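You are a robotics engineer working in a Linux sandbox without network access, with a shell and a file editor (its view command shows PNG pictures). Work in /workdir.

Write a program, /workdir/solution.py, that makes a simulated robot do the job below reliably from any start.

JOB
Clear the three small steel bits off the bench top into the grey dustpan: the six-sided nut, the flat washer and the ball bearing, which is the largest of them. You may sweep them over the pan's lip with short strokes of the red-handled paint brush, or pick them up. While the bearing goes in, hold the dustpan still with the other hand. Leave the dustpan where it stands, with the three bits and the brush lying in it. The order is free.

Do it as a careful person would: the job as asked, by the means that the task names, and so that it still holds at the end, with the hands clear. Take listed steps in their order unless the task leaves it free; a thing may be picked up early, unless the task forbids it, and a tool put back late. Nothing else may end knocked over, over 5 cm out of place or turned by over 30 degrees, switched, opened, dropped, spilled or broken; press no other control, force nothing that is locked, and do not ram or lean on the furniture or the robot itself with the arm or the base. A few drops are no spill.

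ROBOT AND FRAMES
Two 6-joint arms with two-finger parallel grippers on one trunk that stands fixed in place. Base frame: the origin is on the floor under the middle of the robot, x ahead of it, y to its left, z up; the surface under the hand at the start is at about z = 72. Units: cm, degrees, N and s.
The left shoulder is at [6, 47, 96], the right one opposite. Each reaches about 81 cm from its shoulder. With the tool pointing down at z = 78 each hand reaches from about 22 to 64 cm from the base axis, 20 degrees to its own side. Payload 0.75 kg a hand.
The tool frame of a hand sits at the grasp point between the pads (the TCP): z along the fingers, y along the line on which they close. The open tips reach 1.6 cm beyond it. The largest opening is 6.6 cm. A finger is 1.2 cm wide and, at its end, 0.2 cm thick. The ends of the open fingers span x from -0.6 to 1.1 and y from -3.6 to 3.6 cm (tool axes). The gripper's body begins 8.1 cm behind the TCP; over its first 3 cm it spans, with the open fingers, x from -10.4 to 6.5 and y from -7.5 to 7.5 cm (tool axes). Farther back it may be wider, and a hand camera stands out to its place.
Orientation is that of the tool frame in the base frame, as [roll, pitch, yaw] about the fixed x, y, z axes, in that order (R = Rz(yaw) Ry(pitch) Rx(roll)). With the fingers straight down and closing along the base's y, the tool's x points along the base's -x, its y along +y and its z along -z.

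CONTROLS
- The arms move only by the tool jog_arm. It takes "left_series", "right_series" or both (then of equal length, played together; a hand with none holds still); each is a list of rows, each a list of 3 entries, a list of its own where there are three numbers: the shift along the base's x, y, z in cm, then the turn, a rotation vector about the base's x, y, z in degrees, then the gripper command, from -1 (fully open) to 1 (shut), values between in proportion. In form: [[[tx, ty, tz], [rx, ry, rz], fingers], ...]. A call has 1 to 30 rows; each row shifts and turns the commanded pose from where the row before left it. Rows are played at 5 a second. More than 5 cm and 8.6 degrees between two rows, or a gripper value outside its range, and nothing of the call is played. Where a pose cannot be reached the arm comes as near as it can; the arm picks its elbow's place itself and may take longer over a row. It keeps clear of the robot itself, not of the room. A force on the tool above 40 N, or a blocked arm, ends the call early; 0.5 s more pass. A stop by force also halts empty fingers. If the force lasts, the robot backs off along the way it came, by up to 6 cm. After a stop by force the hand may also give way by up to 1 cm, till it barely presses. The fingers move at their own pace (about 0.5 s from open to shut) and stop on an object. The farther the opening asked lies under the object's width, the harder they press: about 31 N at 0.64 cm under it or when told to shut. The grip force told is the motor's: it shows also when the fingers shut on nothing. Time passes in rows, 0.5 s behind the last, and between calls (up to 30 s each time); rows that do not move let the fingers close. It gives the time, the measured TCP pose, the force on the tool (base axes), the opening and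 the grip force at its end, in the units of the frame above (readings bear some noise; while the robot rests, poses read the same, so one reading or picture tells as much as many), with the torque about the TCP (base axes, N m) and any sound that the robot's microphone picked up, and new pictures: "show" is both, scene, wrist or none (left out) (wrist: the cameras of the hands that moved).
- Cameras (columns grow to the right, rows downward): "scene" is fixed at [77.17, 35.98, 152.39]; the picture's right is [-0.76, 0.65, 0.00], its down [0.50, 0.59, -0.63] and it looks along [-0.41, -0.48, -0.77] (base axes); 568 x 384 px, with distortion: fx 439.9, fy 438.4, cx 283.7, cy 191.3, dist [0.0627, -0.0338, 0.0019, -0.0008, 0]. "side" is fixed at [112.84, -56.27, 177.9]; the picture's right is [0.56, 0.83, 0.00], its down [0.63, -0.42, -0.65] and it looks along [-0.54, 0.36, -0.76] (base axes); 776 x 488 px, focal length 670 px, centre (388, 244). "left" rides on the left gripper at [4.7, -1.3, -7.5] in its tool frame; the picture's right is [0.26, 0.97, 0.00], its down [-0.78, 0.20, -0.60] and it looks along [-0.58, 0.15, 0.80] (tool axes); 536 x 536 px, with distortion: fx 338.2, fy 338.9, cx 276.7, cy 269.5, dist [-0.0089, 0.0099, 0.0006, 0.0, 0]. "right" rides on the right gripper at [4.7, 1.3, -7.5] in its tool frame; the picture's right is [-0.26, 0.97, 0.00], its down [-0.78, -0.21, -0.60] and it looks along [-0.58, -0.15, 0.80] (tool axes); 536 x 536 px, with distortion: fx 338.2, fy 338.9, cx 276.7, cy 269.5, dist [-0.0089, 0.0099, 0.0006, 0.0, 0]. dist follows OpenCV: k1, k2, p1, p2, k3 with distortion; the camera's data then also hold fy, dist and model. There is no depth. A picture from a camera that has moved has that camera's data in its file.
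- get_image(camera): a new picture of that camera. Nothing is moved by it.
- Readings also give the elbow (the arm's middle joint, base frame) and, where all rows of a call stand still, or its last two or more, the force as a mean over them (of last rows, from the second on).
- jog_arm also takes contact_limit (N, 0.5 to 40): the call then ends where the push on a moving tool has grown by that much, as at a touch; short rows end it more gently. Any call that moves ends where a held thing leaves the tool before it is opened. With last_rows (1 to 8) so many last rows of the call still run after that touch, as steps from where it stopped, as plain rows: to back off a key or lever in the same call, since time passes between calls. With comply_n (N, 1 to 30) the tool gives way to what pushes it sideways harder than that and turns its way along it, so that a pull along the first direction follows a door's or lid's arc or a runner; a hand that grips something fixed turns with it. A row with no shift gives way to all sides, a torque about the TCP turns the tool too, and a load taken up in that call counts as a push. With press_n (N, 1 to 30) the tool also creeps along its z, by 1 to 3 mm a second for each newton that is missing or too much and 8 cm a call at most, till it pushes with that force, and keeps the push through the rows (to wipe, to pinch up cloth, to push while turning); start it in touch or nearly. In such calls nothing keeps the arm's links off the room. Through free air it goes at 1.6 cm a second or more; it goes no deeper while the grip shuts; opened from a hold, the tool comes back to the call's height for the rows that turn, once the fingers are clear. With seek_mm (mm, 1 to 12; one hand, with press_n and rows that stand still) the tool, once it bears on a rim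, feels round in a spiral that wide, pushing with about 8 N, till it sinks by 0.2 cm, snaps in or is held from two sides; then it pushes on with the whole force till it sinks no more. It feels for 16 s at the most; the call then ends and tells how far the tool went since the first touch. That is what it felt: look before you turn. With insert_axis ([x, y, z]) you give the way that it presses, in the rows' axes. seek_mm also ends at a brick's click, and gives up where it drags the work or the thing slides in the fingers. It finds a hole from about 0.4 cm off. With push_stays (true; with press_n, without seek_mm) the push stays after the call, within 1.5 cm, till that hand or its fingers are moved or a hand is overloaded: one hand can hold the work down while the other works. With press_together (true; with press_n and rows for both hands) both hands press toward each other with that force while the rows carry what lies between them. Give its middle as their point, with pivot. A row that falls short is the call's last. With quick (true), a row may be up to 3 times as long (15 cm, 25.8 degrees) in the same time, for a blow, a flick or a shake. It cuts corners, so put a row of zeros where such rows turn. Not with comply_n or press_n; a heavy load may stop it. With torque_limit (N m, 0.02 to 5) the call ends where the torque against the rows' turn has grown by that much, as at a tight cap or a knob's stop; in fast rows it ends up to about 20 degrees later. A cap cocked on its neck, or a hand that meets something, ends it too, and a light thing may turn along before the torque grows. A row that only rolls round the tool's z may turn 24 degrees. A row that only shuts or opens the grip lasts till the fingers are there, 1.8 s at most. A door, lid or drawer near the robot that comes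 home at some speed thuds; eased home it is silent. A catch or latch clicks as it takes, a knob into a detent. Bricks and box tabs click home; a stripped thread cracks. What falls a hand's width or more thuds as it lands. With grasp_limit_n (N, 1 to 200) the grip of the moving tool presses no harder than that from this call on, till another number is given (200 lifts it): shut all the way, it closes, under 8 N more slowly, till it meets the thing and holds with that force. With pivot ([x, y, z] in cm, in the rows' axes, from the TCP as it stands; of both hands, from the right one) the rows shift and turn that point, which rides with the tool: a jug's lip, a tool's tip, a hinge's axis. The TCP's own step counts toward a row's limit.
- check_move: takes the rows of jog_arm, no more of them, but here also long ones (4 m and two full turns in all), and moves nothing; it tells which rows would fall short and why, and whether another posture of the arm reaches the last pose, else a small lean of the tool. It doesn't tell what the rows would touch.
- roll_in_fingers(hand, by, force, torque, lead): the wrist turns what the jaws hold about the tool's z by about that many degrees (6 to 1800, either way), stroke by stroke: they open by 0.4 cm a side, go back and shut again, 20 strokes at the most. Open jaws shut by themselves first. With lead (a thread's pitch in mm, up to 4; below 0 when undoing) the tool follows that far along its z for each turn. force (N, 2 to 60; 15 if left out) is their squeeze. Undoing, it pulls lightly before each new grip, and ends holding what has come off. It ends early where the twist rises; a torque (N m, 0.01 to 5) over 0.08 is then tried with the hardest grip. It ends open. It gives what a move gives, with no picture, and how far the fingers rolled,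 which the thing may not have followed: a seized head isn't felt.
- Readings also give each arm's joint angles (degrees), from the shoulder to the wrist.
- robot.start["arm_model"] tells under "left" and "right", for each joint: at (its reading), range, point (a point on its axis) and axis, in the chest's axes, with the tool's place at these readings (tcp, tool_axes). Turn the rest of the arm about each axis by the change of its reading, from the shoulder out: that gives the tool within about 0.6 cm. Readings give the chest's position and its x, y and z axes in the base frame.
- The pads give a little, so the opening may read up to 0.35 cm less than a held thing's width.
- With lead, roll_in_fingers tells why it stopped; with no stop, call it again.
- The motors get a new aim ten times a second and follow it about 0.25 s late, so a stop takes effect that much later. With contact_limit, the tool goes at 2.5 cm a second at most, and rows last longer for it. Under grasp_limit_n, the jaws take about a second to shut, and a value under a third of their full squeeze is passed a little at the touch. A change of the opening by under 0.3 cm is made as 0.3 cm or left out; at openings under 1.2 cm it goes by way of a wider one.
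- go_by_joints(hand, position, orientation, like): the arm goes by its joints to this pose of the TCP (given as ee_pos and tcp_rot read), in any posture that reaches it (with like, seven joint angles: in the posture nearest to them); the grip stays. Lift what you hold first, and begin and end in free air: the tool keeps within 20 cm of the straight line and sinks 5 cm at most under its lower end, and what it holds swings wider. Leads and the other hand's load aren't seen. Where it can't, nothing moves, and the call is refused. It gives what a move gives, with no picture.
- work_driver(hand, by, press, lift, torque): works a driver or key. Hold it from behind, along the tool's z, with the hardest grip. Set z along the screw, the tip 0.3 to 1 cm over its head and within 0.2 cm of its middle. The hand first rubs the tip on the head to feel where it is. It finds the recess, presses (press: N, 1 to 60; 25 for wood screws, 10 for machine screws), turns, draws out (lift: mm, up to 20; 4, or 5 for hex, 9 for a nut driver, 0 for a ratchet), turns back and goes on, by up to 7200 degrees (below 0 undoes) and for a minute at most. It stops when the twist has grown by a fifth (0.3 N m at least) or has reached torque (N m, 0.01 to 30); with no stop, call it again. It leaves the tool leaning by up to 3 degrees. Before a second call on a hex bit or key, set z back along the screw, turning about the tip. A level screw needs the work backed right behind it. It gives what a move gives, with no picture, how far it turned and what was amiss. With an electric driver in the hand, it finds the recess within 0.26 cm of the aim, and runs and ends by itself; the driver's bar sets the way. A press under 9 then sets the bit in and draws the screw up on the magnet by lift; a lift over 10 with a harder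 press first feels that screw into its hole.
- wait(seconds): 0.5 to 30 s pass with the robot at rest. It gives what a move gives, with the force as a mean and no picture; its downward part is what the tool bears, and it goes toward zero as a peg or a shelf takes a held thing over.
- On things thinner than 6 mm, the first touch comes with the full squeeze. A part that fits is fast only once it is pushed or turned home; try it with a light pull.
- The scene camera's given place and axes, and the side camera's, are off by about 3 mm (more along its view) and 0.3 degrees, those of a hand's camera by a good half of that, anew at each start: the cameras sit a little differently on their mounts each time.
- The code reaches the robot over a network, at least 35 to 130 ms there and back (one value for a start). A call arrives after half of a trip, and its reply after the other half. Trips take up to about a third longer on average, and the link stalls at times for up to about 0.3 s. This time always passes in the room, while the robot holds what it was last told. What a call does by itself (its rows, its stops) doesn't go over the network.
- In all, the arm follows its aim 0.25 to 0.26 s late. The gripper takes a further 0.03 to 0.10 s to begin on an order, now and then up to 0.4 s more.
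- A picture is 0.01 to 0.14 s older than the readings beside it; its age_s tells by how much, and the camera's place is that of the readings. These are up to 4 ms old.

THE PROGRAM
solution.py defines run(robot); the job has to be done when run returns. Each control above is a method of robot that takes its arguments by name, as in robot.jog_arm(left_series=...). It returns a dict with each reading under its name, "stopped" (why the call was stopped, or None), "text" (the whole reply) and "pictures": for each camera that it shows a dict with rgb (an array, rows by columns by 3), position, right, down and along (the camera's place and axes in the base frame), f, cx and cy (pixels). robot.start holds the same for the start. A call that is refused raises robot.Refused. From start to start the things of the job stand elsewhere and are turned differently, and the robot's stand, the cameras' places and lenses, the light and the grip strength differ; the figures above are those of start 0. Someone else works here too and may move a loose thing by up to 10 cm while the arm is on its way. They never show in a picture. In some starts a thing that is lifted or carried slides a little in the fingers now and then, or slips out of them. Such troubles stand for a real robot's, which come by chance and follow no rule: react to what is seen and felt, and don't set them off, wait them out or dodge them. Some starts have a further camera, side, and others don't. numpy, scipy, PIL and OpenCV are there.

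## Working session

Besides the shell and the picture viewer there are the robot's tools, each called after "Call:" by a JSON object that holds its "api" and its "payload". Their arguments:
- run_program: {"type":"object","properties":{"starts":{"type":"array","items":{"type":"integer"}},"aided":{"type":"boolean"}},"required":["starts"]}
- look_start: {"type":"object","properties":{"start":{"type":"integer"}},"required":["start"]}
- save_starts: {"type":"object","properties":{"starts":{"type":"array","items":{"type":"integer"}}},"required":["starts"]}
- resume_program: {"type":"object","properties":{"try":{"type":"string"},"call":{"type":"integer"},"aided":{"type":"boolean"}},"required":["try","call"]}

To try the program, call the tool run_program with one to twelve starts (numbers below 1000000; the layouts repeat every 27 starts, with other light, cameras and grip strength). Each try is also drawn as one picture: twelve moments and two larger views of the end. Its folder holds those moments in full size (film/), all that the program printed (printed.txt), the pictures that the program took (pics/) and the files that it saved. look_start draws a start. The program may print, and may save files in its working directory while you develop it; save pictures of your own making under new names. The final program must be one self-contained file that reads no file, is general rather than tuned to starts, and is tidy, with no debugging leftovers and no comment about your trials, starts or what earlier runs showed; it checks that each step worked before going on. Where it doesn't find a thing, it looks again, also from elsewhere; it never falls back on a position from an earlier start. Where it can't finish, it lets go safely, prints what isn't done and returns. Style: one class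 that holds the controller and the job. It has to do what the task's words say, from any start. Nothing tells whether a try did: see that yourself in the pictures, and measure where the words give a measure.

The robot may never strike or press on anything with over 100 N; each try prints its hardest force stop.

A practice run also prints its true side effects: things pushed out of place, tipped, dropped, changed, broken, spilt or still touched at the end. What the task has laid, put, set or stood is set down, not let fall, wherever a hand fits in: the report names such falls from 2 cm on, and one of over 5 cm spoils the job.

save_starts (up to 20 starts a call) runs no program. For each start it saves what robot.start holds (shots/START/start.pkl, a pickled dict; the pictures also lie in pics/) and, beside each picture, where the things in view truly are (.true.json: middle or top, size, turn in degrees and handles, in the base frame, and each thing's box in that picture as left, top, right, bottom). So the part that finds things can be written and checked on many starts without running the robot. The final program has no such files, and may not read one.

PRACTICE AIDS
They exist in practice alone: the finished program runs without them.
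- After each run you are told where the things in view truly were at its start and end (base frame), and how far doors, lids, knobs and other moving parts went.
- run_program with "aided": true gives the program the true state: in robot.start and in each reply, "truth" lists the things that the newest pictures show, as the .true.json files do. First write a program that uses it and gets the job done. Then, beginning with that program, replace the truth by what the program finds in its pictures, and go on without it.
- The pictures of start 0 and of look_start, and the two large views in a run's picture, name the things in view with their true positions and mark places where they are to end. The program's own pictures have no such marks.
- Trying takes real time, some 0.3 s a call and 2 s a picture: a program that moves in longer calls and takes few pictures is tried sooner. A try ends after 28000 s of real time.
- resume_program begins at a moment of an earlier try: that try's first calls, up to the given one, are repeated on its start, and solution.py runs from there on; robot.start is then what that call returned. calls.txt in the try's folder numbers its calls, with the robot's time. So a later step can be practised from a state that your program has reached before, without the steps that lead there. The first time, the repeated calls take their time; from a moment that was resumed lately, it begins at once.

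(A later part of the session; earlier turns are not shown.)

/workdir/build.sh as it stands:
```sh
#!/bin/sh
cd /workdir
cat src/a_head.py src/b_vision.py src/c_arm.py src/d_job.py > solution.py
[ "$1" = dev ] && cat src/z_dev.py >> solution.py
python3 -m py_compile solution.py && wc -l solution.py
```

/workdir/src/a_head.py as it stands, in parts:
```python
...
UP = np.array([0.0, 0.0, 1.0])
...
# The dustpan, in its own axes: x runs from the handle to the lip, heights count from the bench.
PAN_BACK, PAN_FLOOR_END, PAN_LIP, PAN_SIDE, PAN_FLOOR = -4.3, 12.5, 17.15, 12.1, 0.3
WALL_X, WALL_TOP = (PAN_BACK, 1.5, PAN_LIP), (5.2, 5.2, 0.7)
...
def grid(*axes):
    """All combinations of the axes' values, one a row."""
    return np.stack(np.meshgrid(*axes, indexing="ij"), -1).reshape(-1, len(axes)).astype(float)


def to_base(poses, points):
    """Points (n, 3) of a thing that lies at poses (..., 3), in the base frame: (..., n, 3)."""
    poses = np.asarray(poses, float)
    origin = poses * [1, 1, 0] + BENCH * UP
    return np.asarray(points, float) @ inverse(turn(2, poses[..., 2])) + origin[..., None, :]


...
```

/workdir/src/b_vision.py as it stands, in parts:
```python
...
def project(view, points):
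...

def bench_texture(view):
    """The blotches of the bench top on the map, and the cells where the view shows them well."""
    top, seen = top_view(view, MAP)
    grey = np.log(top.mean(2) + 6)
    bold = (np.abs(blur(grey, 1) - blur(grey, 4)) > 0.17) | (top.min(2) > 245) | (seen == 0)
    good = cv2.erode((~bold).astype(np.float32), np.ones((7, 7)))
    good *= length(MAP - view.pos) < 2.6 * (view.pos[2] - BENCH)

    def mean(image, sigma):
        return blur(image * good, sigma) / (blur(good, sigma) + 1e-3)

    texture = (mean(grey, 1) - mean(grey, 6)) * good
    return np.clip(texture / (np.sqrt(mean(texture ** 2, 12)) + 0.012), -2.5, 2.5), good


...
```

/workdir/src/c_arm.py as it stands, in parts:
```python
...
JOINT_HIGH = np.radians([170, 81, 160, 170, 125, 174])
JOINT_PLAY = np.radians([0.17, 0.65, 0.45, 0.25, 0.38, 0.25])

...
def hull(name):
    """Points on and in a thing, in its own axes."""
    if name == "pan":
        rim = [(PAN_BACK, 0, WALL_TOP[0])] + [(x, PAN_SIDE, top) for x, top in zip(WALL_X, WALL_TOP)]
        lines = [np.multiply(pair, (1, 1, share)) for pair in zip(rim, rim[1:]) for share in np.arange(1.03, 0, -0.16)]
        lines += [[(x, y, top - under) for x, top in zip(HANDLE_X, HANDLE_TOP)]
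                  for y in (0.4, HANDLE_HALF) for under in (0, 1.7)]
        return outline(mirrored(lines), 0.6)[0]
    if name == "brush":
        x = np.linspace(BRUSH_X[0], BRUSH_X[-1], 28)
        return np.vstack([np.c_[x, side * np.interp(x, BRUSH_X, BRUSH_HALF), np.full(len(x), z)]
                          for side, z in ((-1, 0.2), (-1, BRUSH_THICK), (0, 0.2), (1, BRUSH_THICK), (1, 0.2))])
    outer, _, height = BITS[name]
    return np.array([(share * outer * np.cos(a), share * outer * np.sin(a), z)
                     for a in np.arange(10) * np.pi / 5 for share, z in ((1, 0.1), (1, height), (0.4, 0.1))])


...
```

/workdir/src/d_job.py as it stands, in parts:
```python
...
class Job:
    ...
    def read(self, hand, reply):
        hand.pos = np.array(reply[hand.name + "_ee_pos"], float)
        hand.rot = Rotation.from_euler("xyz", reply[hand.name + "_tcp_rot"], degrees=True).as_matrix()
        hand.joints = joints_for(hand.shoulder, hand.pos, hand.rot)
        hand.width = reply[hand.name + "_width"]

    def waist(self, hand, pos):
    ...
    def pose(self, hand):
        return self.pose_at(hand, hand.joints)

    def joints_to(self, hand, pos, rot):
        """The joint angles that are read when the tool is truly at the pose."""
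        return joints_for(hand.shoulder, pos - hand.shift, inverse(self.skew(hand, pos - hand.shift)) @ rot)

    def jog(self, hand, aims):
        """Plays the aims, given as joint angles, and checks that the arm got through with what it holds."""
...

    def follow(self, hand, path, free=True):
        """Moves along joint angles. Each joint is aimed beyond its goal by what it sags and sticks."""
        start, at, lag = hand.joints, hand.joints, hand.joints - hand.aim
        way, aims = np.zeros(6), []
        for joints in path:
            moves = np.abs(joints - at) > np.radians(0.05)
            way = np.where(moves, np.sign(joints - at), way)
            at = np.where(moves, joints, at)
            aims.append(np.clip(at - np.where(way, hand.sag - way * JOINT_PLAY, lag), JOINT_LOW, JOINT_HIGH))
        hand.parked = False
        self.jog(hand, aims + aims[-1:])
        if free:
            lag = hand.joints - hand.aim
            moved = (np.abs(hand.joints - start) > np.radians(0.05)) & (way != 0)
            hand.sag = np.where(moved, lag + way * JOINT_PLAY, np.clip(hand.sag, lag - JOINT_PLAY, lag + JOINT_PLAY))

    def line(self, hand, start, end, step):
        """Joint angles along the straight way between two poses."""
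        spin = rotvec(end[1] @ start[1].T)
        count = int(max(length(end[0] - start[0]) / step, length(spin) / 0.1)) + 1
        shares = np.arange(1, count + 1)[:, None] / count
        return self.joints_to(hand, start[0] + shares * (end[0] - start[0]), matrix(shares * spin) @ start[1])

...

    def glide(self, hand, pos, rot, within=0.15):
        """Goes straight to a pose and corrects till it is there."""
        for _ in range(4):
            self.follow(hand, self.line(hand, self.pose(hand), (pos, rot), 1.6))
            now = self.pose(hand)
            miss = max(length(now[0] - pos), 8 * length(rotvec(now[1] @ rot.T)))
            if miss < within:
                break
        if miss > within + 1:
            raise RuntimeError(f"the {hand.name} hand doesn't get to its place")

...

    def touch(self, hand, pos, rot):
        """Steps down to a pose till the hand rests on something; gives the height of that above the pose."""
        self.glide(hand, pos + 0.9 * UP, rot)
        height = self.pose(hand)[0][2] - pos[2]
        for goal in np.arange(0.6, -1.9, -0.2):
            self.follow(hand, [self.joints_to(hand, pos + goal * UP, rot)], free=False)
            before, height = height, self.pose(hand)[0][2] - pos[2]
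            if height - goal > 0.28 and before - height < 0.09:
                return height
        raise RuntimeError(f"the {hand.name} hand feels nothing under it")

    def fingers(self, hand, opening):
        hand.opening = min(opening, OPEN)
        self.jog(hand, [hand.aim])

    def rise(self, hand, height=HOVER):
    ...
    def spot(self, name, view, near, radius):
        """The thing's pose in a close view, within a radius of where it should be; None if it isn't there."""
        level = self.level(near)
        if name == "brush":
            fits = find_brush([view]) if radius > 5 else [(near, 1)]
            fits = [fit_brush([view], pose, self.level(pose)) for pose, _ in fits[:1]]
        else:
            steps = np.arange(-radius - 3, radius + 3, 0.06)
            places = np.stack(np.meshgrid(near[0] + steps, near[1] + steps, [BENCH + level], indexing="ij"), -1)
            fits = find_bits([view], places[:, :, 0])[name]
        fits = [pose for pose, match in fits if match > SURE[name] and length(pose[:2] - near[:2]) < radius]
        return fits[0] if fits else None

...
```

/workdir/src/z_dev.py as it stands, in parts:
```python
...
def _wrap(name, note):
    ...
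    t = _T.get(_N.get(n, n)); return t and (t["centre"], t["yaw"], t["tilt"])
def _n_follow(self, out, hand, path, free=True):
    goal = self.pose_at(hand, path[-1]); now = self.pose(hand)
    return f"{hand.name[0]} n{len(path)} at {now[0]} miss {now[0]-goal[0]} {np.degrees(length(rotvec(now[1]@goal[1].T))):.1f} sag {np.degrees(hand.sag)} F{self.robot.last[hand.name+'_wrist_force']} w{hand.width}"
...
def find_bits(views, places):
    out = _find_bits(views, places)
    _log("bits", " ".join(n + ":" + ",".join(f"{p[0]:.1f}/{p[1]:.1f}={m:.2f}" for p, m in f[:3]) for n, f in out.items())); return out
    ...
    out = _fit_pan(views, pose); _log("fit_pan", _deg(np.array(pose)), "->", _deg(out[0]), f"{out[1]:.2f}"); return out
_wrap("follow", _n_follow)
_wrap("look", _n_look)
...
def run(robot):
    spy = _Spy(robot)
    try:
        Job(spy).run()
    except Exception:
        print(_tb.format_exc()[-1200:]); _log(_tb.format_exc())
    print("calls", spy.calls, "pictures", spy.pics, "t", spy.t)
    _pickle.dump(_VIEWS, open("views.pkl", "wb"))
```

View /workdir/v/a.png

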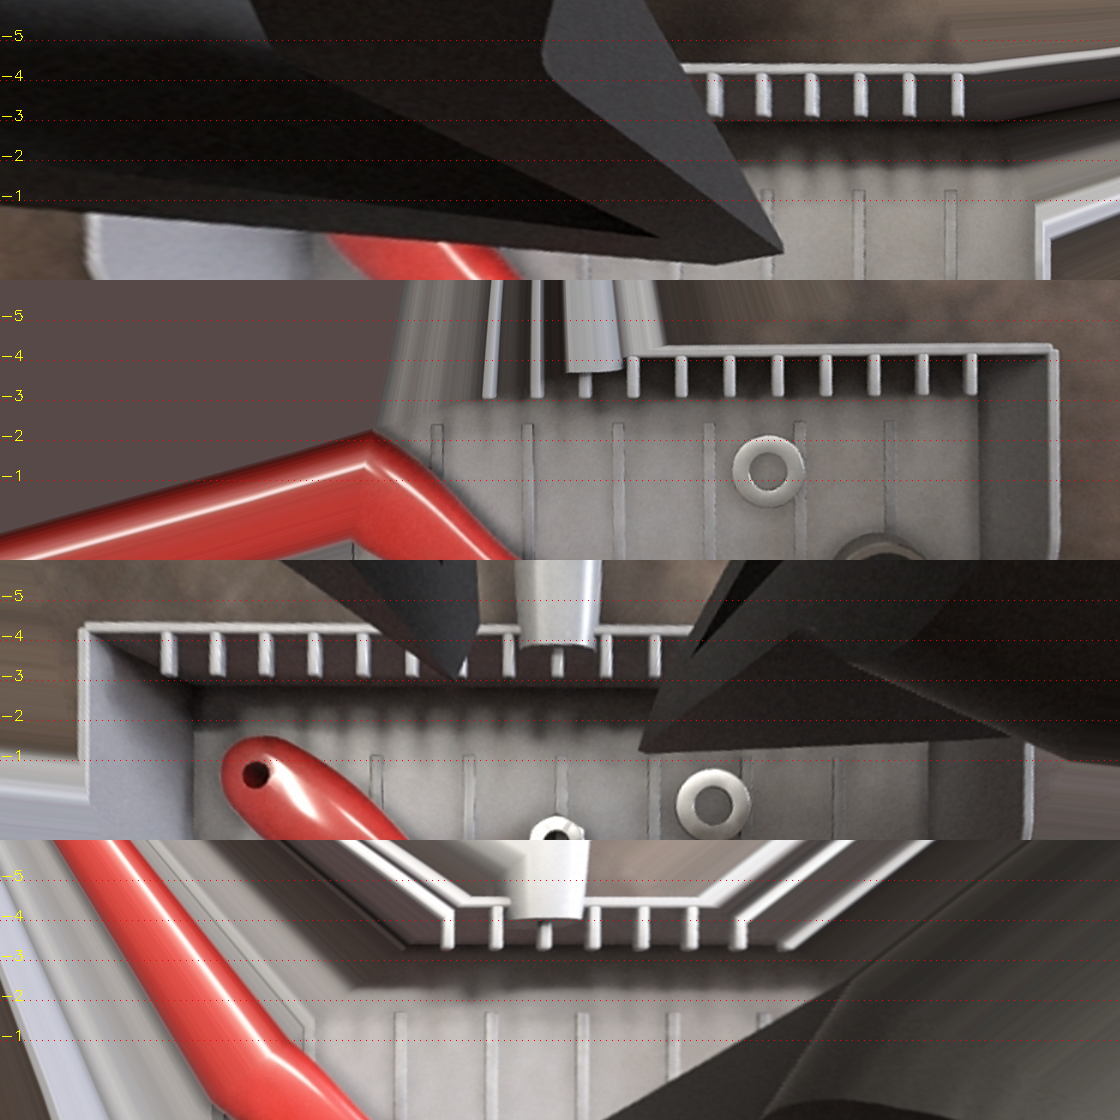

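```bash
cd /workdir && python3 - <<'E'
s=open('src/a_head.py').read()
s=s.replace("PAN_BACK, PAN_FLOOR_END, PAN_LIP, PAN_SIDE, PAN_FLOOR = -4.3, 12.5, 17.15, 12.1, 0.3","PAN_BACK, PAN_TEETH, PAN_FLOOR_END, PAN_LIP, PAN_SIDE, PAN_FLOOR = -4.3, -3.1, 12.5, 17.15, 12.1, 0.35")
open('src/a_head.py','w').write(s)
s=open('src/c_arm.py').read()
s=s.replace('''        lines = [np.multiply(pair, (1, 1, share)) for pair in zip(rim, rim[1:]) for share in np.arange(1.03, 0, -0.16)]
''','''        tops = [*zip(rim, rim[1:]), [(PAN_TEETH, y, WALL_TOP[0]) for y in (0, PAN_SIDE - 2)]]
        lines = [np.multiply(top, (1, 1, share)) for top in tops for share in np.arange(1.03, 0, -0.16)]
''')
s=s.replace("JOINT_PLAY = np.radians([0.17, 0.65, 0.45, 0.25, 0.38, 0.25])","JOINT_PLAY = np.radians([0.1, 0.7, 0.3, 0.1, 0.12, 0.12])\nJOINT_FINE = np.radians([0.08, 0.08, 0.12, 0.25, 0.25, 0.5])")
open('src/c_arm.py','w').write(s)
s=open('src/b_vision.py').read()
s=s.replace('''def bench_texture(view):''','''def without_teeth(view, pan):
    """The view without the comb teeth on the dustpan's back wall, whose gaps look like holes."""
    corners = grid((PAN_BACK - 0.3, PAN_TEETH + 0.3), (-PAN_SIDE, PAN_SIDE), (WALL_TOP[0] - 0.6, WALL_TOP[0]))
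    outer = cv2.convexHull(project(view, to_base(pan, corners)).astype(np.int32))
    return SimpleNamespace(**{**vars(view), "seen": cv2.fillConvexPoly(view.seen.copy(), outer, 0)})


def bench_texture(view):''')
open('src/b_vision.py','w').write(s)
s=open('src/d_job.py').read()
s=s.replace("find_bits([view], places","find_bits([without_teeth(view, self.pan)], places")
s=s.replace('''        hand.width = reply[hand.name + "_width"]
''','''        hand.width, hand.push = reply[hand.name + "_width"], reply[hand.name + "_wrist_force"][2]
''')
s=s.replace("moves = np.abs(joints - at) > np.radians(0.05)","moves = np.abs(joints - at) > np.where(way, 0, JOINT_FINE)")
s=s.replace("def glide(self, hand, pos, rot, within=0.15):","def glide(self, hand, pos, rot, within=0.2):")
s=s.replace("def follow(self, hand, path, free=True):","def follow(self, hand, path):")
s=s.replace('''        if free:
            lag = hand.joints - hand.aim
            moved = (np.abs(hand.joints - start) > np.radians(0.05)) & (way != 0)
            hand.sag = np.where(moved, lag + way * JOINT_PLAY, np.clip(hand.sag, lag - JOINT_PLAY, lag + JOINT_PLAY))
''','''        lag = hand.joints - hand.aim
        moved = (np.abs(hand.joints - start) > np.radians(0.05)) & (way != 0)
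        hand.sag = np.where(moved, lag + way * JOINT_PLAY, np.clip(hand.sag, lag - JOINT_PLAY, lag + JOINT_PLAY))
''')
a=s.index('    def touch');b=s.index('    def fingers')
s=s[:a]+'''    def touch(self, hand, pos, rot):
        """Steps down to a pose till the hand rests on something; gives the height of that above the pose."""
        self.glide(hand, pos + 1.6 * UP, rot)
        self.follow(hand, self.line(hand, self.pose(hand), (pos + 0.9 * UP, rot), 0.4))
        step = self.joints_to(hand, pos - 0.1 * UP, rot) - self.joints_to(hand, pos + 0.1 * UP, rot)
        heights, pushes = [], []
        for _ in range(18):
            heights.append(self.pose(hand)[0][2] - pos[2])
            pushes.append(hand.push)
            if len(heights) > 2 and heights[-3] - heights[-1] < 0.16 and pushes[-1] > max(pushes[-3], 2) + 2.5:
                return heights[-1]
            self.jog(hand, [hand.aim + step])
        raise RuntimeError(f"the {hand.name} hand feels nothing under it")

'''+s[b:]
open('src/d_job.py','w').write(s)
s=open('src/z_dev.py').read()
s=s.replace("def _n_follow(self, out, hand, path, free=True):","def _n_follow(self, out, hand, path):")
s=s.replace('_wrap("follow", _n_follow)','''_JOGS = []
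def _n_jog(self, out, hand, aims):
    r = self.robot.last
    _JOGS.append(dict(hand=hand.name, aims=np.array(aims), q=hand.joints, F=r[hand.name + "_wrist_force"], T=r[hand.name + "_wrist_torque"], holds=hand.holds, t=r["time_s"], raw=r[hand.name + "_joint angles"]))
    if _tb.extract_stack()[-4].name == "outer" and _tb.extract_stack()[-3].name == "touch": return f"   {self.pose(hand)[0]} push {hand.push} w{hand.width}"
_wrap("jog", _n_jog)
_wrap("follow", _n_follow)''')
s=s.replace('''    _pickle.dump(_VIEWS''','''    _pickle.dump(_JOGS, open("jogs.pkl", "wb"))\n    _pickle.dump(_VIEWS''')
open('src/z_dev.py','w').write(s)
E
./build.sh dev
```

```text
1252 solution.py
```

Call:
{"api": "run_program", "payload": {"starts": [0,8,19], "aided": true}}

```text
start 0: the program ran to its end; ended at 464 s after 278 calls; force stops 0; side effects: none; picture: runs/007_start0/film.png
truly, at the start (base frame, cm): nut middle [53.6, 11.4, 72.4], turned 135.0 degrees; dustpan middle [51.1, -13.4, 75.2], turned -172.0 degrees; washer middle [61.5, 9.1, 72.1], turned -93.0 degrees; spare bearing middle [46.3, 13.4, 72.5], turned -131.0 degrees; paint brush middle [54.0, -34.3, 72.8], turned -171.0 degrees
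truly, at the end (base frame, cm): nut middle [39.2, -6.0, 72.8], turned 52.0 degrees; dustpan middle [51.1, -13.3, 75.2], turned -172.0 degrees; washer middle [49.9, -19.8, 72.5], turned 118.0 degrees; spare bearing middle [41.1, -9.3, 73.0], turned 126.0 degrees; paint brush middle [46.4, -13.6, 73.2], turned -112.0 degrees; burnt copper hank middle [57.5, -53.3, 72.9], turned -55.0 degrees; burnt copper hank middle [58.6, -59.0, 72.9], turned -160.0 degrees; copper scrap tray middle [60.5, -57.6, 73.7], turned -88.0 degrees; burnt copper hank middle [62.9, -55.4, 72.9], turned -102.0 degrees
truly, parts that move: tool drawer slides from 0 (shut) to 320 (open) mm: 0 at the start, 0 to 0 on the way, 0 at the end; parts drawer slides from 0 (shut) to 320 (open) mm: 0 at the start, 0 to 0 on the way, 0 at the end; kitchen scale tare button slides from 0 (shut) to 2 (open) mm: -0 at the start, -0 to -0 on the way, -0 at the end; pliers handle turns from 0 (shut) to 32 (open) degrees: -0 at the start, -0 to -0 on the way, -0 at the end; tape drawer slides from 0 (shut) to 320 (open) mm: 0 at the start, 0 to 0 on the way, 0 at the end
the left hand was stopped: out of reach
the washer isn't where it was seen
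the washer isn't where it was seen
the nut isn't under the hand any more
Not in the dustpan: washer
calls 278 pictures 64 t 464.4

start 8: the program ran to its end; ended at 358 s after 214 calls; force stops 0; side effects: none; picture: runs/007_start8/film.png
truly, at the start (base frame, cm): nut middle [44.8, 27.8, 72.4], turned 1.0 degrees; dustpan middle [51.1, 11.5, 75.2], turned -5.0 degrees; washer middle [52.8, 39.6, 72.1], turned 34.0 degrees; spare bearing middle [42.5, 34.6, 72.5], turned -19.0 degrees; paint brush middle [43.7, -11.6, 72.8], turned 176.0 degrees
truly, at the end (base frame, cm): nut middle [51.8, 10.9, 72.7], turned -153.0 degrees; dustpan middle [51.1, 11.3, 75.2], turned -5.0 degrees; washer middle [52.6, 15.5, 72.5], turned 36.0 degrees; spare bearing middle [42.5, 34.6, 72.5], turned -19.0 degrees; paint brush middle [56.9, 10.9, 73.2], turned -95.0 degrees; burnt copper hank middle [58.6, -36.5, 72.9], turned -160.0 degrees; burnt copper hank middle [57.5, -30.8, 72.9], turned -55.0 degrees; copper scrap tray middle [60.5, -35.1, 73.7], turned -88.0 degrees; burnt copper hank middle [62.6, -40.1, 72.9], turned -32.0 degrees; burnt copper hank middle [62.9, -32.9, 72.9], turned -102.0 degrees
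truly, parts that move: parts drawer slides from 0 (shut) to 320 (open) mm: 0 at the start, 0 to 0 on the way, 0 at the end; kitchen scale tare button slides from 0 (shut) to 2 (open) mm: -0 at the start, -0 to -0 on the way, -0 at the end; tape drawer slides from 0 (shut) to 320 (open) mm: 0 at the start, 0 to 0 on the way, 0 at the end; pliers handle turns from 0 (shut) to 32 (open) degrees: -0 at the start, -0 to -0 on the way, -0 at the end; tool drawer slides from 0 (shut) to 320 (open) mm: 0 at the start, 0 to 0 on the way, 0 at the end
no hand can take the bearing to the dustpan
no hand can take the bearing to the dustpan
no hand can take the bearing to the dustpan
no hand can take the bearing to the dustpan
the washer isn't under the hand any more
the washer isn't where it was seen
Not in the dustpan: bearing
calls 214 pictures 58 t 358.3

start 19: the program ran to its end; ended at 273 s after 201 calls; force stops 2, the hardest at 41 N; side effects: none; picture: runs/007_start19/film.png
truly, at the start (base frame, cm): nut middle [22.1, 24.3, 72.4], turned -140.0 degrees; dustpan middle [47.4, -5.4, 75.2], turned -172.0 degrees; washer middle [44.8, 14.5, 72.1], turned -169.0 degrees; spare bearing middle [28.5, 30.0, 72.5], turned -46.0 degrees; paint brush middle [41.3, -26.0, 72.8], turned 0.0 degrees
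truly, at the end (base frame, cm): nut middle [38.9, -2.4, 72.8], turned -11.0 degrees; dustpan middle [47.5, -5.3, 75.2], turned -172.0 degrees; washer middle [37.7, -4.5, 72.6], turned -83.0 degrees; spare bearing middle [37.7, 1.7, 73.0], turned 80.0 degrees; paint brush middle [42.7, -5.4, 73.2], turned -112.0 degrees; burnt copper hank middle [41.8, -44.7, 72.9], turned -55.0 degrees; burnt copper hank middle [42.9, -50.4, 72.9], turned -160.0 degrees; copper scrap tray middle [44.8, -49.0, 73.7], turned -88.0 degrees; burnt copper hank middle [47.2, -46.8, 72.9], turned -102.0 degrees; burnt copper hank middle [46.9, -54.0, 72.9], turned -32.0 degrees; kitchen scale tare button middle [59.7, -55.0, 73.9], slid to -0.0 (shut 0.0, open 0.2); taped screwdriver middle [70.6, 53.2, 72.9], turned 21.0 degrees
truly, parts that move: tool drawer slides from 0 (shut) to 320 (open) mm: 0 at the start, 0 to 0 on the way, 0 at the end; kitchen scale tare button slides from 0 (shut) to 2 (open) mm: -0 at the start, -0 to -0 on the way, -0 at the end; pliers handle turns from 0 (shut) to 32 (open) degrees: -0 at the start, -0 to -0 on the way, -0 at the end; tape drawer slides from 0 (shut) to 320 (open) mm: 0 at the start, 0 to 0 on the way, 0 at the end
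the left hand was stopped: stopped in row 1 (left hand): the force on the tool passed its limit at 40 N (the readings are from after the stop); the commanded pose is now the measured one
the left hand was stopped: stopped in row 1 (left hand): the force on the tool passed its limit at 41 N (the readings are from after the stop); the commanded pose is now the measured one
the nut doesn't stay in its place
The bits and the brush lie in the dustpan.
calls 201 pictures 33 t 273.4
```

```bash
cd /workdir && cat > lg.sh <<'E'
#!/bin/sh
# brief log: lg.sh run [grep-v pattern]
grep -v "follow \|jog \|fit_pan\|fit_brush\|travel " runs/$1/log.txt | sed 's/ \+/ /2g; s/twist.*//' | cut -c1-${2:-170}
E
chmod +x lg.sh; ./lg.sh 007_start19 | sed -n '/put_away bearing/,$p' | head -90
```

```text
> put_away bearing [call 39 t=62.1]
  plan bearing left cost 8.2 direct True tilt 5 w3.5 yaw 330 goal [ 8.1 -8.4]
  > hold_pan [call 39 t=62.1]
    look #9 r z88.1 reg shift [ 0.69 -0.1 -0.2 ] 
    fingers r 0.0 -> 0.25 at [ 48.94 -17.92 76.44] F[-13.2, -9.7, 4.2] 33.4
  plan bearing left cost 1.8 direct True tilt 5 w3.5 yaw 330 goal [ 8.1 -8.4]
  > sight bearing [call 44 t=72.2]
    look #10 l z85.4 reg shift [ 0.59 -0.97 -0.28] 
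    bits bearing:28.9/29.5=0.88 washer: nut:22.6/23.8=0.85,44.6/14.8=0.29
    spot bearing near [28.9 29.5 0. ] -> [28.92 29.52 0. ] truth ([28.5, 30.0, 72.5], -46.0, 0)
    plan bearing left cost 1.5 direct True tilt 5 w3.5 yaw 330 goal [ 8.1 -8.4]
  > pick bearing [call 46 t=74.2]
    look #11 l z76.7 - shift [ 0.59 -0.97 -0.28] 
    bits bearing:29.1/29.8=0.83 washer: nut:
    spot bearing near [28.92 29.52 0. ] -> [29.14 29.8 0. ] truth ([28.5, 30.0, 72.5], -46.0, 0)
    > touch [call 49 t=78.4]
    touch height 0.05
    look #12 l z73.9 - shift [ 0.59 -0.97 -0.33] 
    bits bearing:29.2/29.8=0.71 washer: nut:30.4/27.8=0.32
    spot bearing near [29.14 29.8 0. ] -> [29.18 29.84 0. ] truth ([28.5, 30.0, 72.5], -46.0, 0)
    fingers l 0.0 -> 3.38 at [29.92 29.82 73.57] F[-3.9, 11.8, 21.4] 32.9
  > set_down bearing [call 59 t=87.1]
    choose_goal [38.75 1.43 88.51] in pan [ 8.1 -8.4]
    > touch [call 62 t=96.3]
    touch height -0.01
    fingers l 4.7 -> 4.67 at [39.05 2.05 73.93] F[-11.0, 15.9, 8.3] 0.3
    look #13 l z84.7 reg shift [-0.17 -1.19 -0.03] 
    bits bearing:38.5/0.9=0.59 washer: nut:47.5/4.1=0.29
    spot bearing near [38.75 1.43 88.51] -> [38.51 0.95 0. ] truth ([37.7, 1.6, 73.0], 80.0, 0)
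  fingers r 2.6 -> 2.65 at [ 49.05 -17.79 76.44] F[0.8, 0.3, 1.4] 0.0
> put_away washer [call 75 t=110.5]
  plan washer left cost 4.7 direct True tilt 15 w2.4 yaw 50 goal [ 9.3 -3.6]
  > sight washer [call 75 t=110.5]
    look #14 l z85.3 reg shift [ 0.08 -0.74 -0.63] 
    bits bearing: washer:45.3/14.1=0.88,60.5/29.2=0.28 nut:58.1/28.6=0.34
    spot washer near [45.2 14.1 0. ] -> [45.28 14.12 0. ] truth ([44.8, 14.5, 72.1], -169.0, 0)
    plan washer left cost 4.2 direct True tilt 15 w2.4 yaw 40 goal [ 9.3 -3.6]
  > pick washer [call 79 t=116.5]
    look #15 l z76.9 - shift [ 0.08 -0.74 -0.63] 
    bits bearing: washer:45.3/14.2=0.85 nut:
    spot washer near [45.28 14.12 0. ] -> [45.32 14.22 0. ] truth ([44.8, 14.5, 72.1], -169.0, 0)
    > touch [call 82 t=120.9]
    touch height 0.01
    look #16 l z74.2 - shift [ 0.08 -0.74 -0.64] 
    bits bearing: washer:45.4/14.2=0.85 nut:
    spot washer near [45.32 14.22 0. ] -> [45.42 14.2 0. ] truth ([44.8, 14.5, 72.1], -169.0, 0)
    fingers l 0.0 -> 2.28 at [45.73 14.57 73.54] F[-4.5, 3.5, 10.0] 33.3
  > set_down washer [call 92 t=129.1]
    choose_goal [ 38.27 -3.5 108.51] in pan [ 9.3 -3.6]
    > touch [call 97 t=138.6]
    touch height -0.41
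    fingers l 3.6 -> 3.59 at [38.3 -3.54 73.51] F[-4.4, 3.8, 12.6] 0.1
    look #17 l z85.7 reg shift [-0.21 -1.2 -0.17] 
    bits bearing:38.1/1.1=0.45,41.7/-8.5=0.27 washer:38.3/-4.8=0.68 nut:
    spot washer near [ 38.27 -3.5 108.51] -> [38.33 -4.82 0. ] truth ([37.7, -4.5, 72.6], -83.0, 0)
> put_away nut [call 116 t=155.1]
  plan nut left cost 10.7 direct True tilt 20 w1.74 yaw 350 goal [ 6.9 -4.8]
  > sight nut [call 116 t=155.1]
    look #18 l z85.9 reg shift [ 0.4 -0.73 -0.58] 
    bits bearing: washer: nut:22.6/23.8=0.87
    spot nut near [22.6 23.8 0. ] -> [22.56 23.82 0. ] truth ([22.1, 24.3, 72.4], -140.0, 0)
    plan nut left cost 10.6 direct True tilt 20 w1.74 yaw 350 goal [ 6.9 -4.8]
  > pick nut [call 118 t=160.4]
    look #19 l z76.9 - shift [ 0.4 -0.73 -0.58] 
    bits bearing: washer: nut:22.7/23.9=0.84,21.4/21.2=0.27
    spot nut near [22.56 23.82 0. ] -> [22.72 23.92 0. ] truth ([22.1, 24.3, 72.4], -140.0, 0)
    > touch [call 121 t=164.9]
    touch height 0.01
    look #20 l z74.1 - shift [ 0.4 -0.73 -0.59] 
    bits bearing:18.9/20.4=0.26 washer: nut:22.8/24.0=0.85
    spot nut near [22.72 23.92 0. ] -> [22.76 23.96 0. ] truth ([22.1, 24.3, 72.4], -140.0, 0)
    TEXT stopped in row 1 (left hand): the force on the tool passed its limit at 40 N (the readings are from after the stop); the commanded pose is now the measured one |
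    ! pick the left hand was stopped: stopped in row 1 (left hand): the force on the tool passed its limit at 40 N (the readings are from after the stop); the commanded p
  ! put_away the left hand was stopped: stopped in row 1 (left hand): the force on the tool passed its limit at 40 N (the readings are from after the stop); the commanded
  fingers l 4.5 -> 4.46 at [23.45 24.33 73.53] F[5.0, -4.0, -1.4] 0.1
> put_away nut [call 133 t=176.4]
  plan nut left cost 11.3 direct True tilt 20 w1.74 yaw 30 goal [ 6.9 -4.8]
  > sight nut [call 133 t=176.4]
    look #21 l z85.7 reg shift [ 0.24 -0.51 -0.57] 
    bits bearing: washer: nut:23.1/24.2=0.80
    spot nut near [22.76 23.96 0. ] -> [23.08 24.22 0. ] truth ([22.6, 24.7, 72.4], -131.0, 0)
    plan nut left cost 11.1 direct True tilt 20 w1.74 yaw 30 goal [ 6.9 -4.8]
  > pick nut [call 135 t=179.0]
    look #22 l z77.0 - shift [ 0.24 -0.51 -0.57] 
    bits bearing: washer: nut:23.4/24.5=0.87
    spot nut near [23.08 24.22 0. ] -> [23.42 24.5 0. ] truth ([22.6, 24.7, 72.4], -131.0, 0)
    > touch [call 138 t=183.5]
    touch height 0.03
    look #23 l z74.1 - shift [ 0.24 -0.51 -0.6 ] 
    bits bearing:20.6/20.2=0.28 washer: nut:23.5/24.4=0.88
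```

```bash
cd /workdir && ./lg.sh 007_start0 | grep -v "look #\|> touch" | sed -n '/put_away bearing/,$p' | head -100
```

```text
> put_away bearing [call 41 t=62.8]
  plan bearing left cost 17.6 direct True tilt 20 w3.5 yaw 220 goal [ 9.3 -7.2]
  > hold_pan [call 41 t=62.8]
    fingers r 0.0 -> 0.26 at [ 52.7 -25.46 76.43] F[-15.3, -9.0, 4.9] 30.7
  plan bearing left cost 10.4 direct True tilt 25 w3.5 yaw 70 goal [ 9.3 -6. ]
  > sight bearing [call 46 t=71.0]
    bits bearing:46.8/13.4=0.80 washer: nut:54.0/11.4=0.80,55.1/23.2=0.26
    spot bearing near [46.7 13.3 0. ] -> [46.78 13.38 0. ] truth ([46.3, 13.4, 72.5], -131.0, 0)
    plan bearing left cost 10.2 direct True tilt 25 w3.5 yaw 210 goal [ 9.3 -6. ]
    bits bearing:46.7/13.4=0.74 washer: nut:53.9/11.4=0.73
    spot bearing near [46.78 13.38 0. ] -> [46.74 13.4 0. ] truth ([46.3, 13.4, 72.5], -131.0, 0)
    plan bearing left cost 12.0 direct True tilt 25 w3.5 yaw 210 goal [ 9.3 -6. ]
  > pick bearing [call 51 t=83.4]
    bits bearing:46.7/13.4=0.76 washer: nut:
    spot bearing near [46.74 13.4 0. ] -> [46.72 13.38 0. ] truth ([46.3, 13.4, 72.5], -131.0, 0)
    touch height 0.05
    bits bearing:46.7/13.4=0.66 washer: nut:50.2/15.9=0.25
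    spot bearing near [46.72 13.38 0. ] -> [46.7 13.36 0. ] truth ([46.3, 13.4, 72.5], -131.0, 0)
    fingers l 0.0 -> 3.38 at [46.17 12.61 73.46] F[-8.2, 9.5, 9.4] 30.9
  > set_down bearing [call 64 t=95.9]
    choose_goal [ 41.58 -8.7 107.71] in pan [ 9.3 -6. ]
    touch height -0.17
    fingers l 4.7 -> 4.67 at [41.23 -7.99 73.7 ] F[-10.9, 17.3, 1.5] 0.1
    bits bearing:41.8/-8.9=0.54 washer: nut:
    spot bearing near [ 41.58 -8.7 107.71] -> [41.82 -8.88 0. ] truth ([41.1, -9.3, 73.0], 126.0, 0)
  fingers r 2.7 -> 2.65 at [ 52.8 -25.41 76.42] F[6.0, 2.7, 0.3] 0.1
> put_away washer [call 87 t=133.2]
  plan washer left cost 22.0 direct False tilt 30 w2.4 yaw 130 goal [ 21.59 -16.44]
  > sight washer [call 87 t=133.2]
    bits bearing: washer:61.9/9.1=0.87 nut:54.0/11.4=0.83
    spot washer near [61.8 9.1 0. ] -> [61.88 9.12 0. ] truth ([61.5, 9.1, 72.1], -93.0, 0)
    plan washer left cost 22.5 direct False tilt 30 w2.4 yaw 160 goal [ 21.59 -16.44]
  > pick washer [call 90 t=139.3]
    TEXT None | time_s: 143.1 / left_ee_pos: [56.18, 12.64, 84.18] / left_tcp_rot: [-175.9, -30.1, -41.7] / left_wrist_force: [-15.7, 11.5, 3.7] / left_wrist_torque: [0.1
    ! pick the left hand was stopped: out of reach
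  ! put_away the left hand was stopped: out of reach
> put_away washer [call 91 t=143.1]
  plan washer left cost 23.8 direct False tilt 35 w2.4 yaw 130 goal [ 21.59 -16.44]
  > sight washer [call 91 t=143.1]
    bits bearing: washer:61.8/9.1=0.86,50.7/-6.6=0.31 nut:54.0/11.4=0.85,50.7/-5.8=0.31
    spot washer near [61.88 9.12 0. ] -> [61.84 9.08 0. ] truth ([61.5, 9.1, 72.1], -93.0, 0)
    plan washer left cost 23.9 direct False tilt 35 w2.4 yaw 130 goal [ 21.59 -16.44]
  > pick washer [call 93 t=145.9]
    bits bearing: washer:61.8/9.1=0.86 nut:
    spot washer near [61.84 9.08 0. ] -> [61.82 9.12 0. ] truth ([61.5, 9.1, 72.1], -93.0, 0)
    touch height 0.07
    bits bearing: washer:61.8/9.1=0.88 nut:
    spot washer near [61.82 9.12 0. ] -> [61.8 9.1 0. ] truth ([61.5, 9.1, 72.1], -93.0, 0)
    fingers l 0.0 -> 2.23 at [61.41 9.61 73.35] F[-14.3, 8.1, 10.1] 31.5
  > set_down washer [call 111 t=164.7]
    choose_goal [28. -2. 60.] in pan [ 21.86 -14.46]
    touch height -0.13
    fingers l 3.6 -> 3.66 at [28.46 -1.45 73.28] F[-3.1, 8.7, 11.3] 0.4
    bits bearing: washer:27.8/-2.0=0.88 nut:23.4/-0.0=0.25
    spot washer near [28. -2. 60.] -> [27.82 -2. 0. ] truth ([27.5, -2.5, 72.1], -164.0, 0)
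> put_away washer [call 130 t=187.5]
  plan washer right cost 0.2 direct True tilt 0 w2.4 yaw 70 goal [2.1 6. ]
  > sight washer [call 130 t=187.5]
    bits bearing:41.8/-9.2=0.40 washer:28.0/-2.4=0.78 nut:25.4/1.4=0.36
    spot washer near [27.82 -2. 0. ] -> [27.96 -2.4 0. ] truth ([27.5, -2.5, 72.1], -164.0, 0)
    plan washer right cost 0.2 direct True tilt 0 w2.4 yaw 70 goal [2.1 6. ]
  > pick washer [call 133 t=194.6]
    bits bearing: washer:27.9/-2.5=0.76 nut:23.2/-5.0=0.32
    spot washer near [27.96 -2.4 0. ] -> [27.94 -2.48 0. ] truth ([27.5, -2.5, 72.1], -164.0, 0)
    touch height -0.24
    bits bearing: washer:28.0/-2.4=0.75 nut:
    spot washer near [27.94 -2.48 0. ] -> [27.98 -2.38 0. ] truth ([27.5, -2.5, 72.1], -164.0, 0)
    fingers r 0.0 -> 2.24 at [28.11 -1.89 73.61] F[-7.0, -12.1, 11.4] 31.0
  > set_down washer [call 149 t=209.8]
    choose_goal [ 50.32 -19.63 -12.29] in pan [2.1 6. ]
    touch height 0.04
    fingers r 3.6 -> 3.55 at [ 50.67 -19.69 74.01] F[7.9, 4.3, 0.8] 0.1
    bits bearing: washer:50.4/-19.9=0.40,48.0/-14.3=0.28 nut:
    spot washer near [ 50.32 -19.63 -12.29] -> None truth ([49.9, -19.8, 72.5], 118.0, 0)
> search [call 196 t=275.5]
  bits bearing:41.2/-9.3=0.40 washer:50.5/-19.9=0.38,69.7/24.2=0.33 nut:53.9/11.4=0.69,71.0/23.5=0.37,74.8/60.6=0.35
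search pan [ 51.52 -13.48 -171.72] ([51.1, -13.3, 75.2], -172.0, 0) brush [ 46.91 -13.42 -111.55] ([46.4, -13.6, 73.2], -112.0, 0) bearing [41.82 -8.88 0. ] ([41.1, -9.3,
> put_away washer [call 196 t=275.5]
  plan washer right cost 1.4 direct True tilt 0 w2.4 yaw 340 goal [2.1 6. ]
  > sight washer [call 196 t=275.5]
    bits bearing: washer:50.3/-19.9=0.41 nut:40.1/-26.3=0.37,47.9/-14.8=0.27
    spot washer near [ 50.5 -19.9 0. ] -> None truth ([49.9, -19.8, 72.5], 118.0, 0)
    ! sight the washer isn't where it was seen
  ! put_away the washer isn't where it was seen
> search [call 229 t=349.8]
  bits bearing:41.3/-9.3=0.41 washer:50.4/-19.9=0.39,70.2/24.2=0.34,74.0/-10.6=0.26 nut:53.9/11.4=0.69,71.1/23.5=0.41,67.1/23.6=0.37
search pan [ 51.52 -13.48 -171.72] ([51.1, -13.3, 75.2], -172.0, 0) brush [ 46.91 -13.42 -111.55] ([46.4, -13.6, 73.2], -112.0, 0) bearing [41.82 -8.88 0. ] ([41.1, -9.3,
> put_away washer [call 229 t=349.8]
  plan washer left cost 24.4 direct False tilt 35 w2.4 yaw 170 goal [ 21.33 -16.73]
  > sight washer [call 229 t=349.8]
    bits bearing: washer: nut:75.0/38.4=0.37,69.1/24.5=0.36,63.4/24.5=0.32
    spot washer near [70.2 24.2 0. ] -> None truth ([49.9, -19.8, 72.5], 118.0, 0)
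    ! sight the washer isn't where it was seen
  ! put_away the washer isn't where it was seen
> put_away nut [call 231 t=381.3]
  plan nut left cost 18.1 direct True tilt 15 w1.74 yaw 120 goal [10.5 -9.6]
  > sight nut [call 231 t=381.3]
    bits bearing: washer: nut:54.0/11.4=0.85
    spot nut near [54. 11.3 0. ] -> [54.02 11.38 0. ] truth ([53.6, 11.4, 72.4], 135.0, 0)
    plan nut left cost 17.1 direct True tilt 15 w1.74 yaw 120 goal [10.5 -9.6]
```

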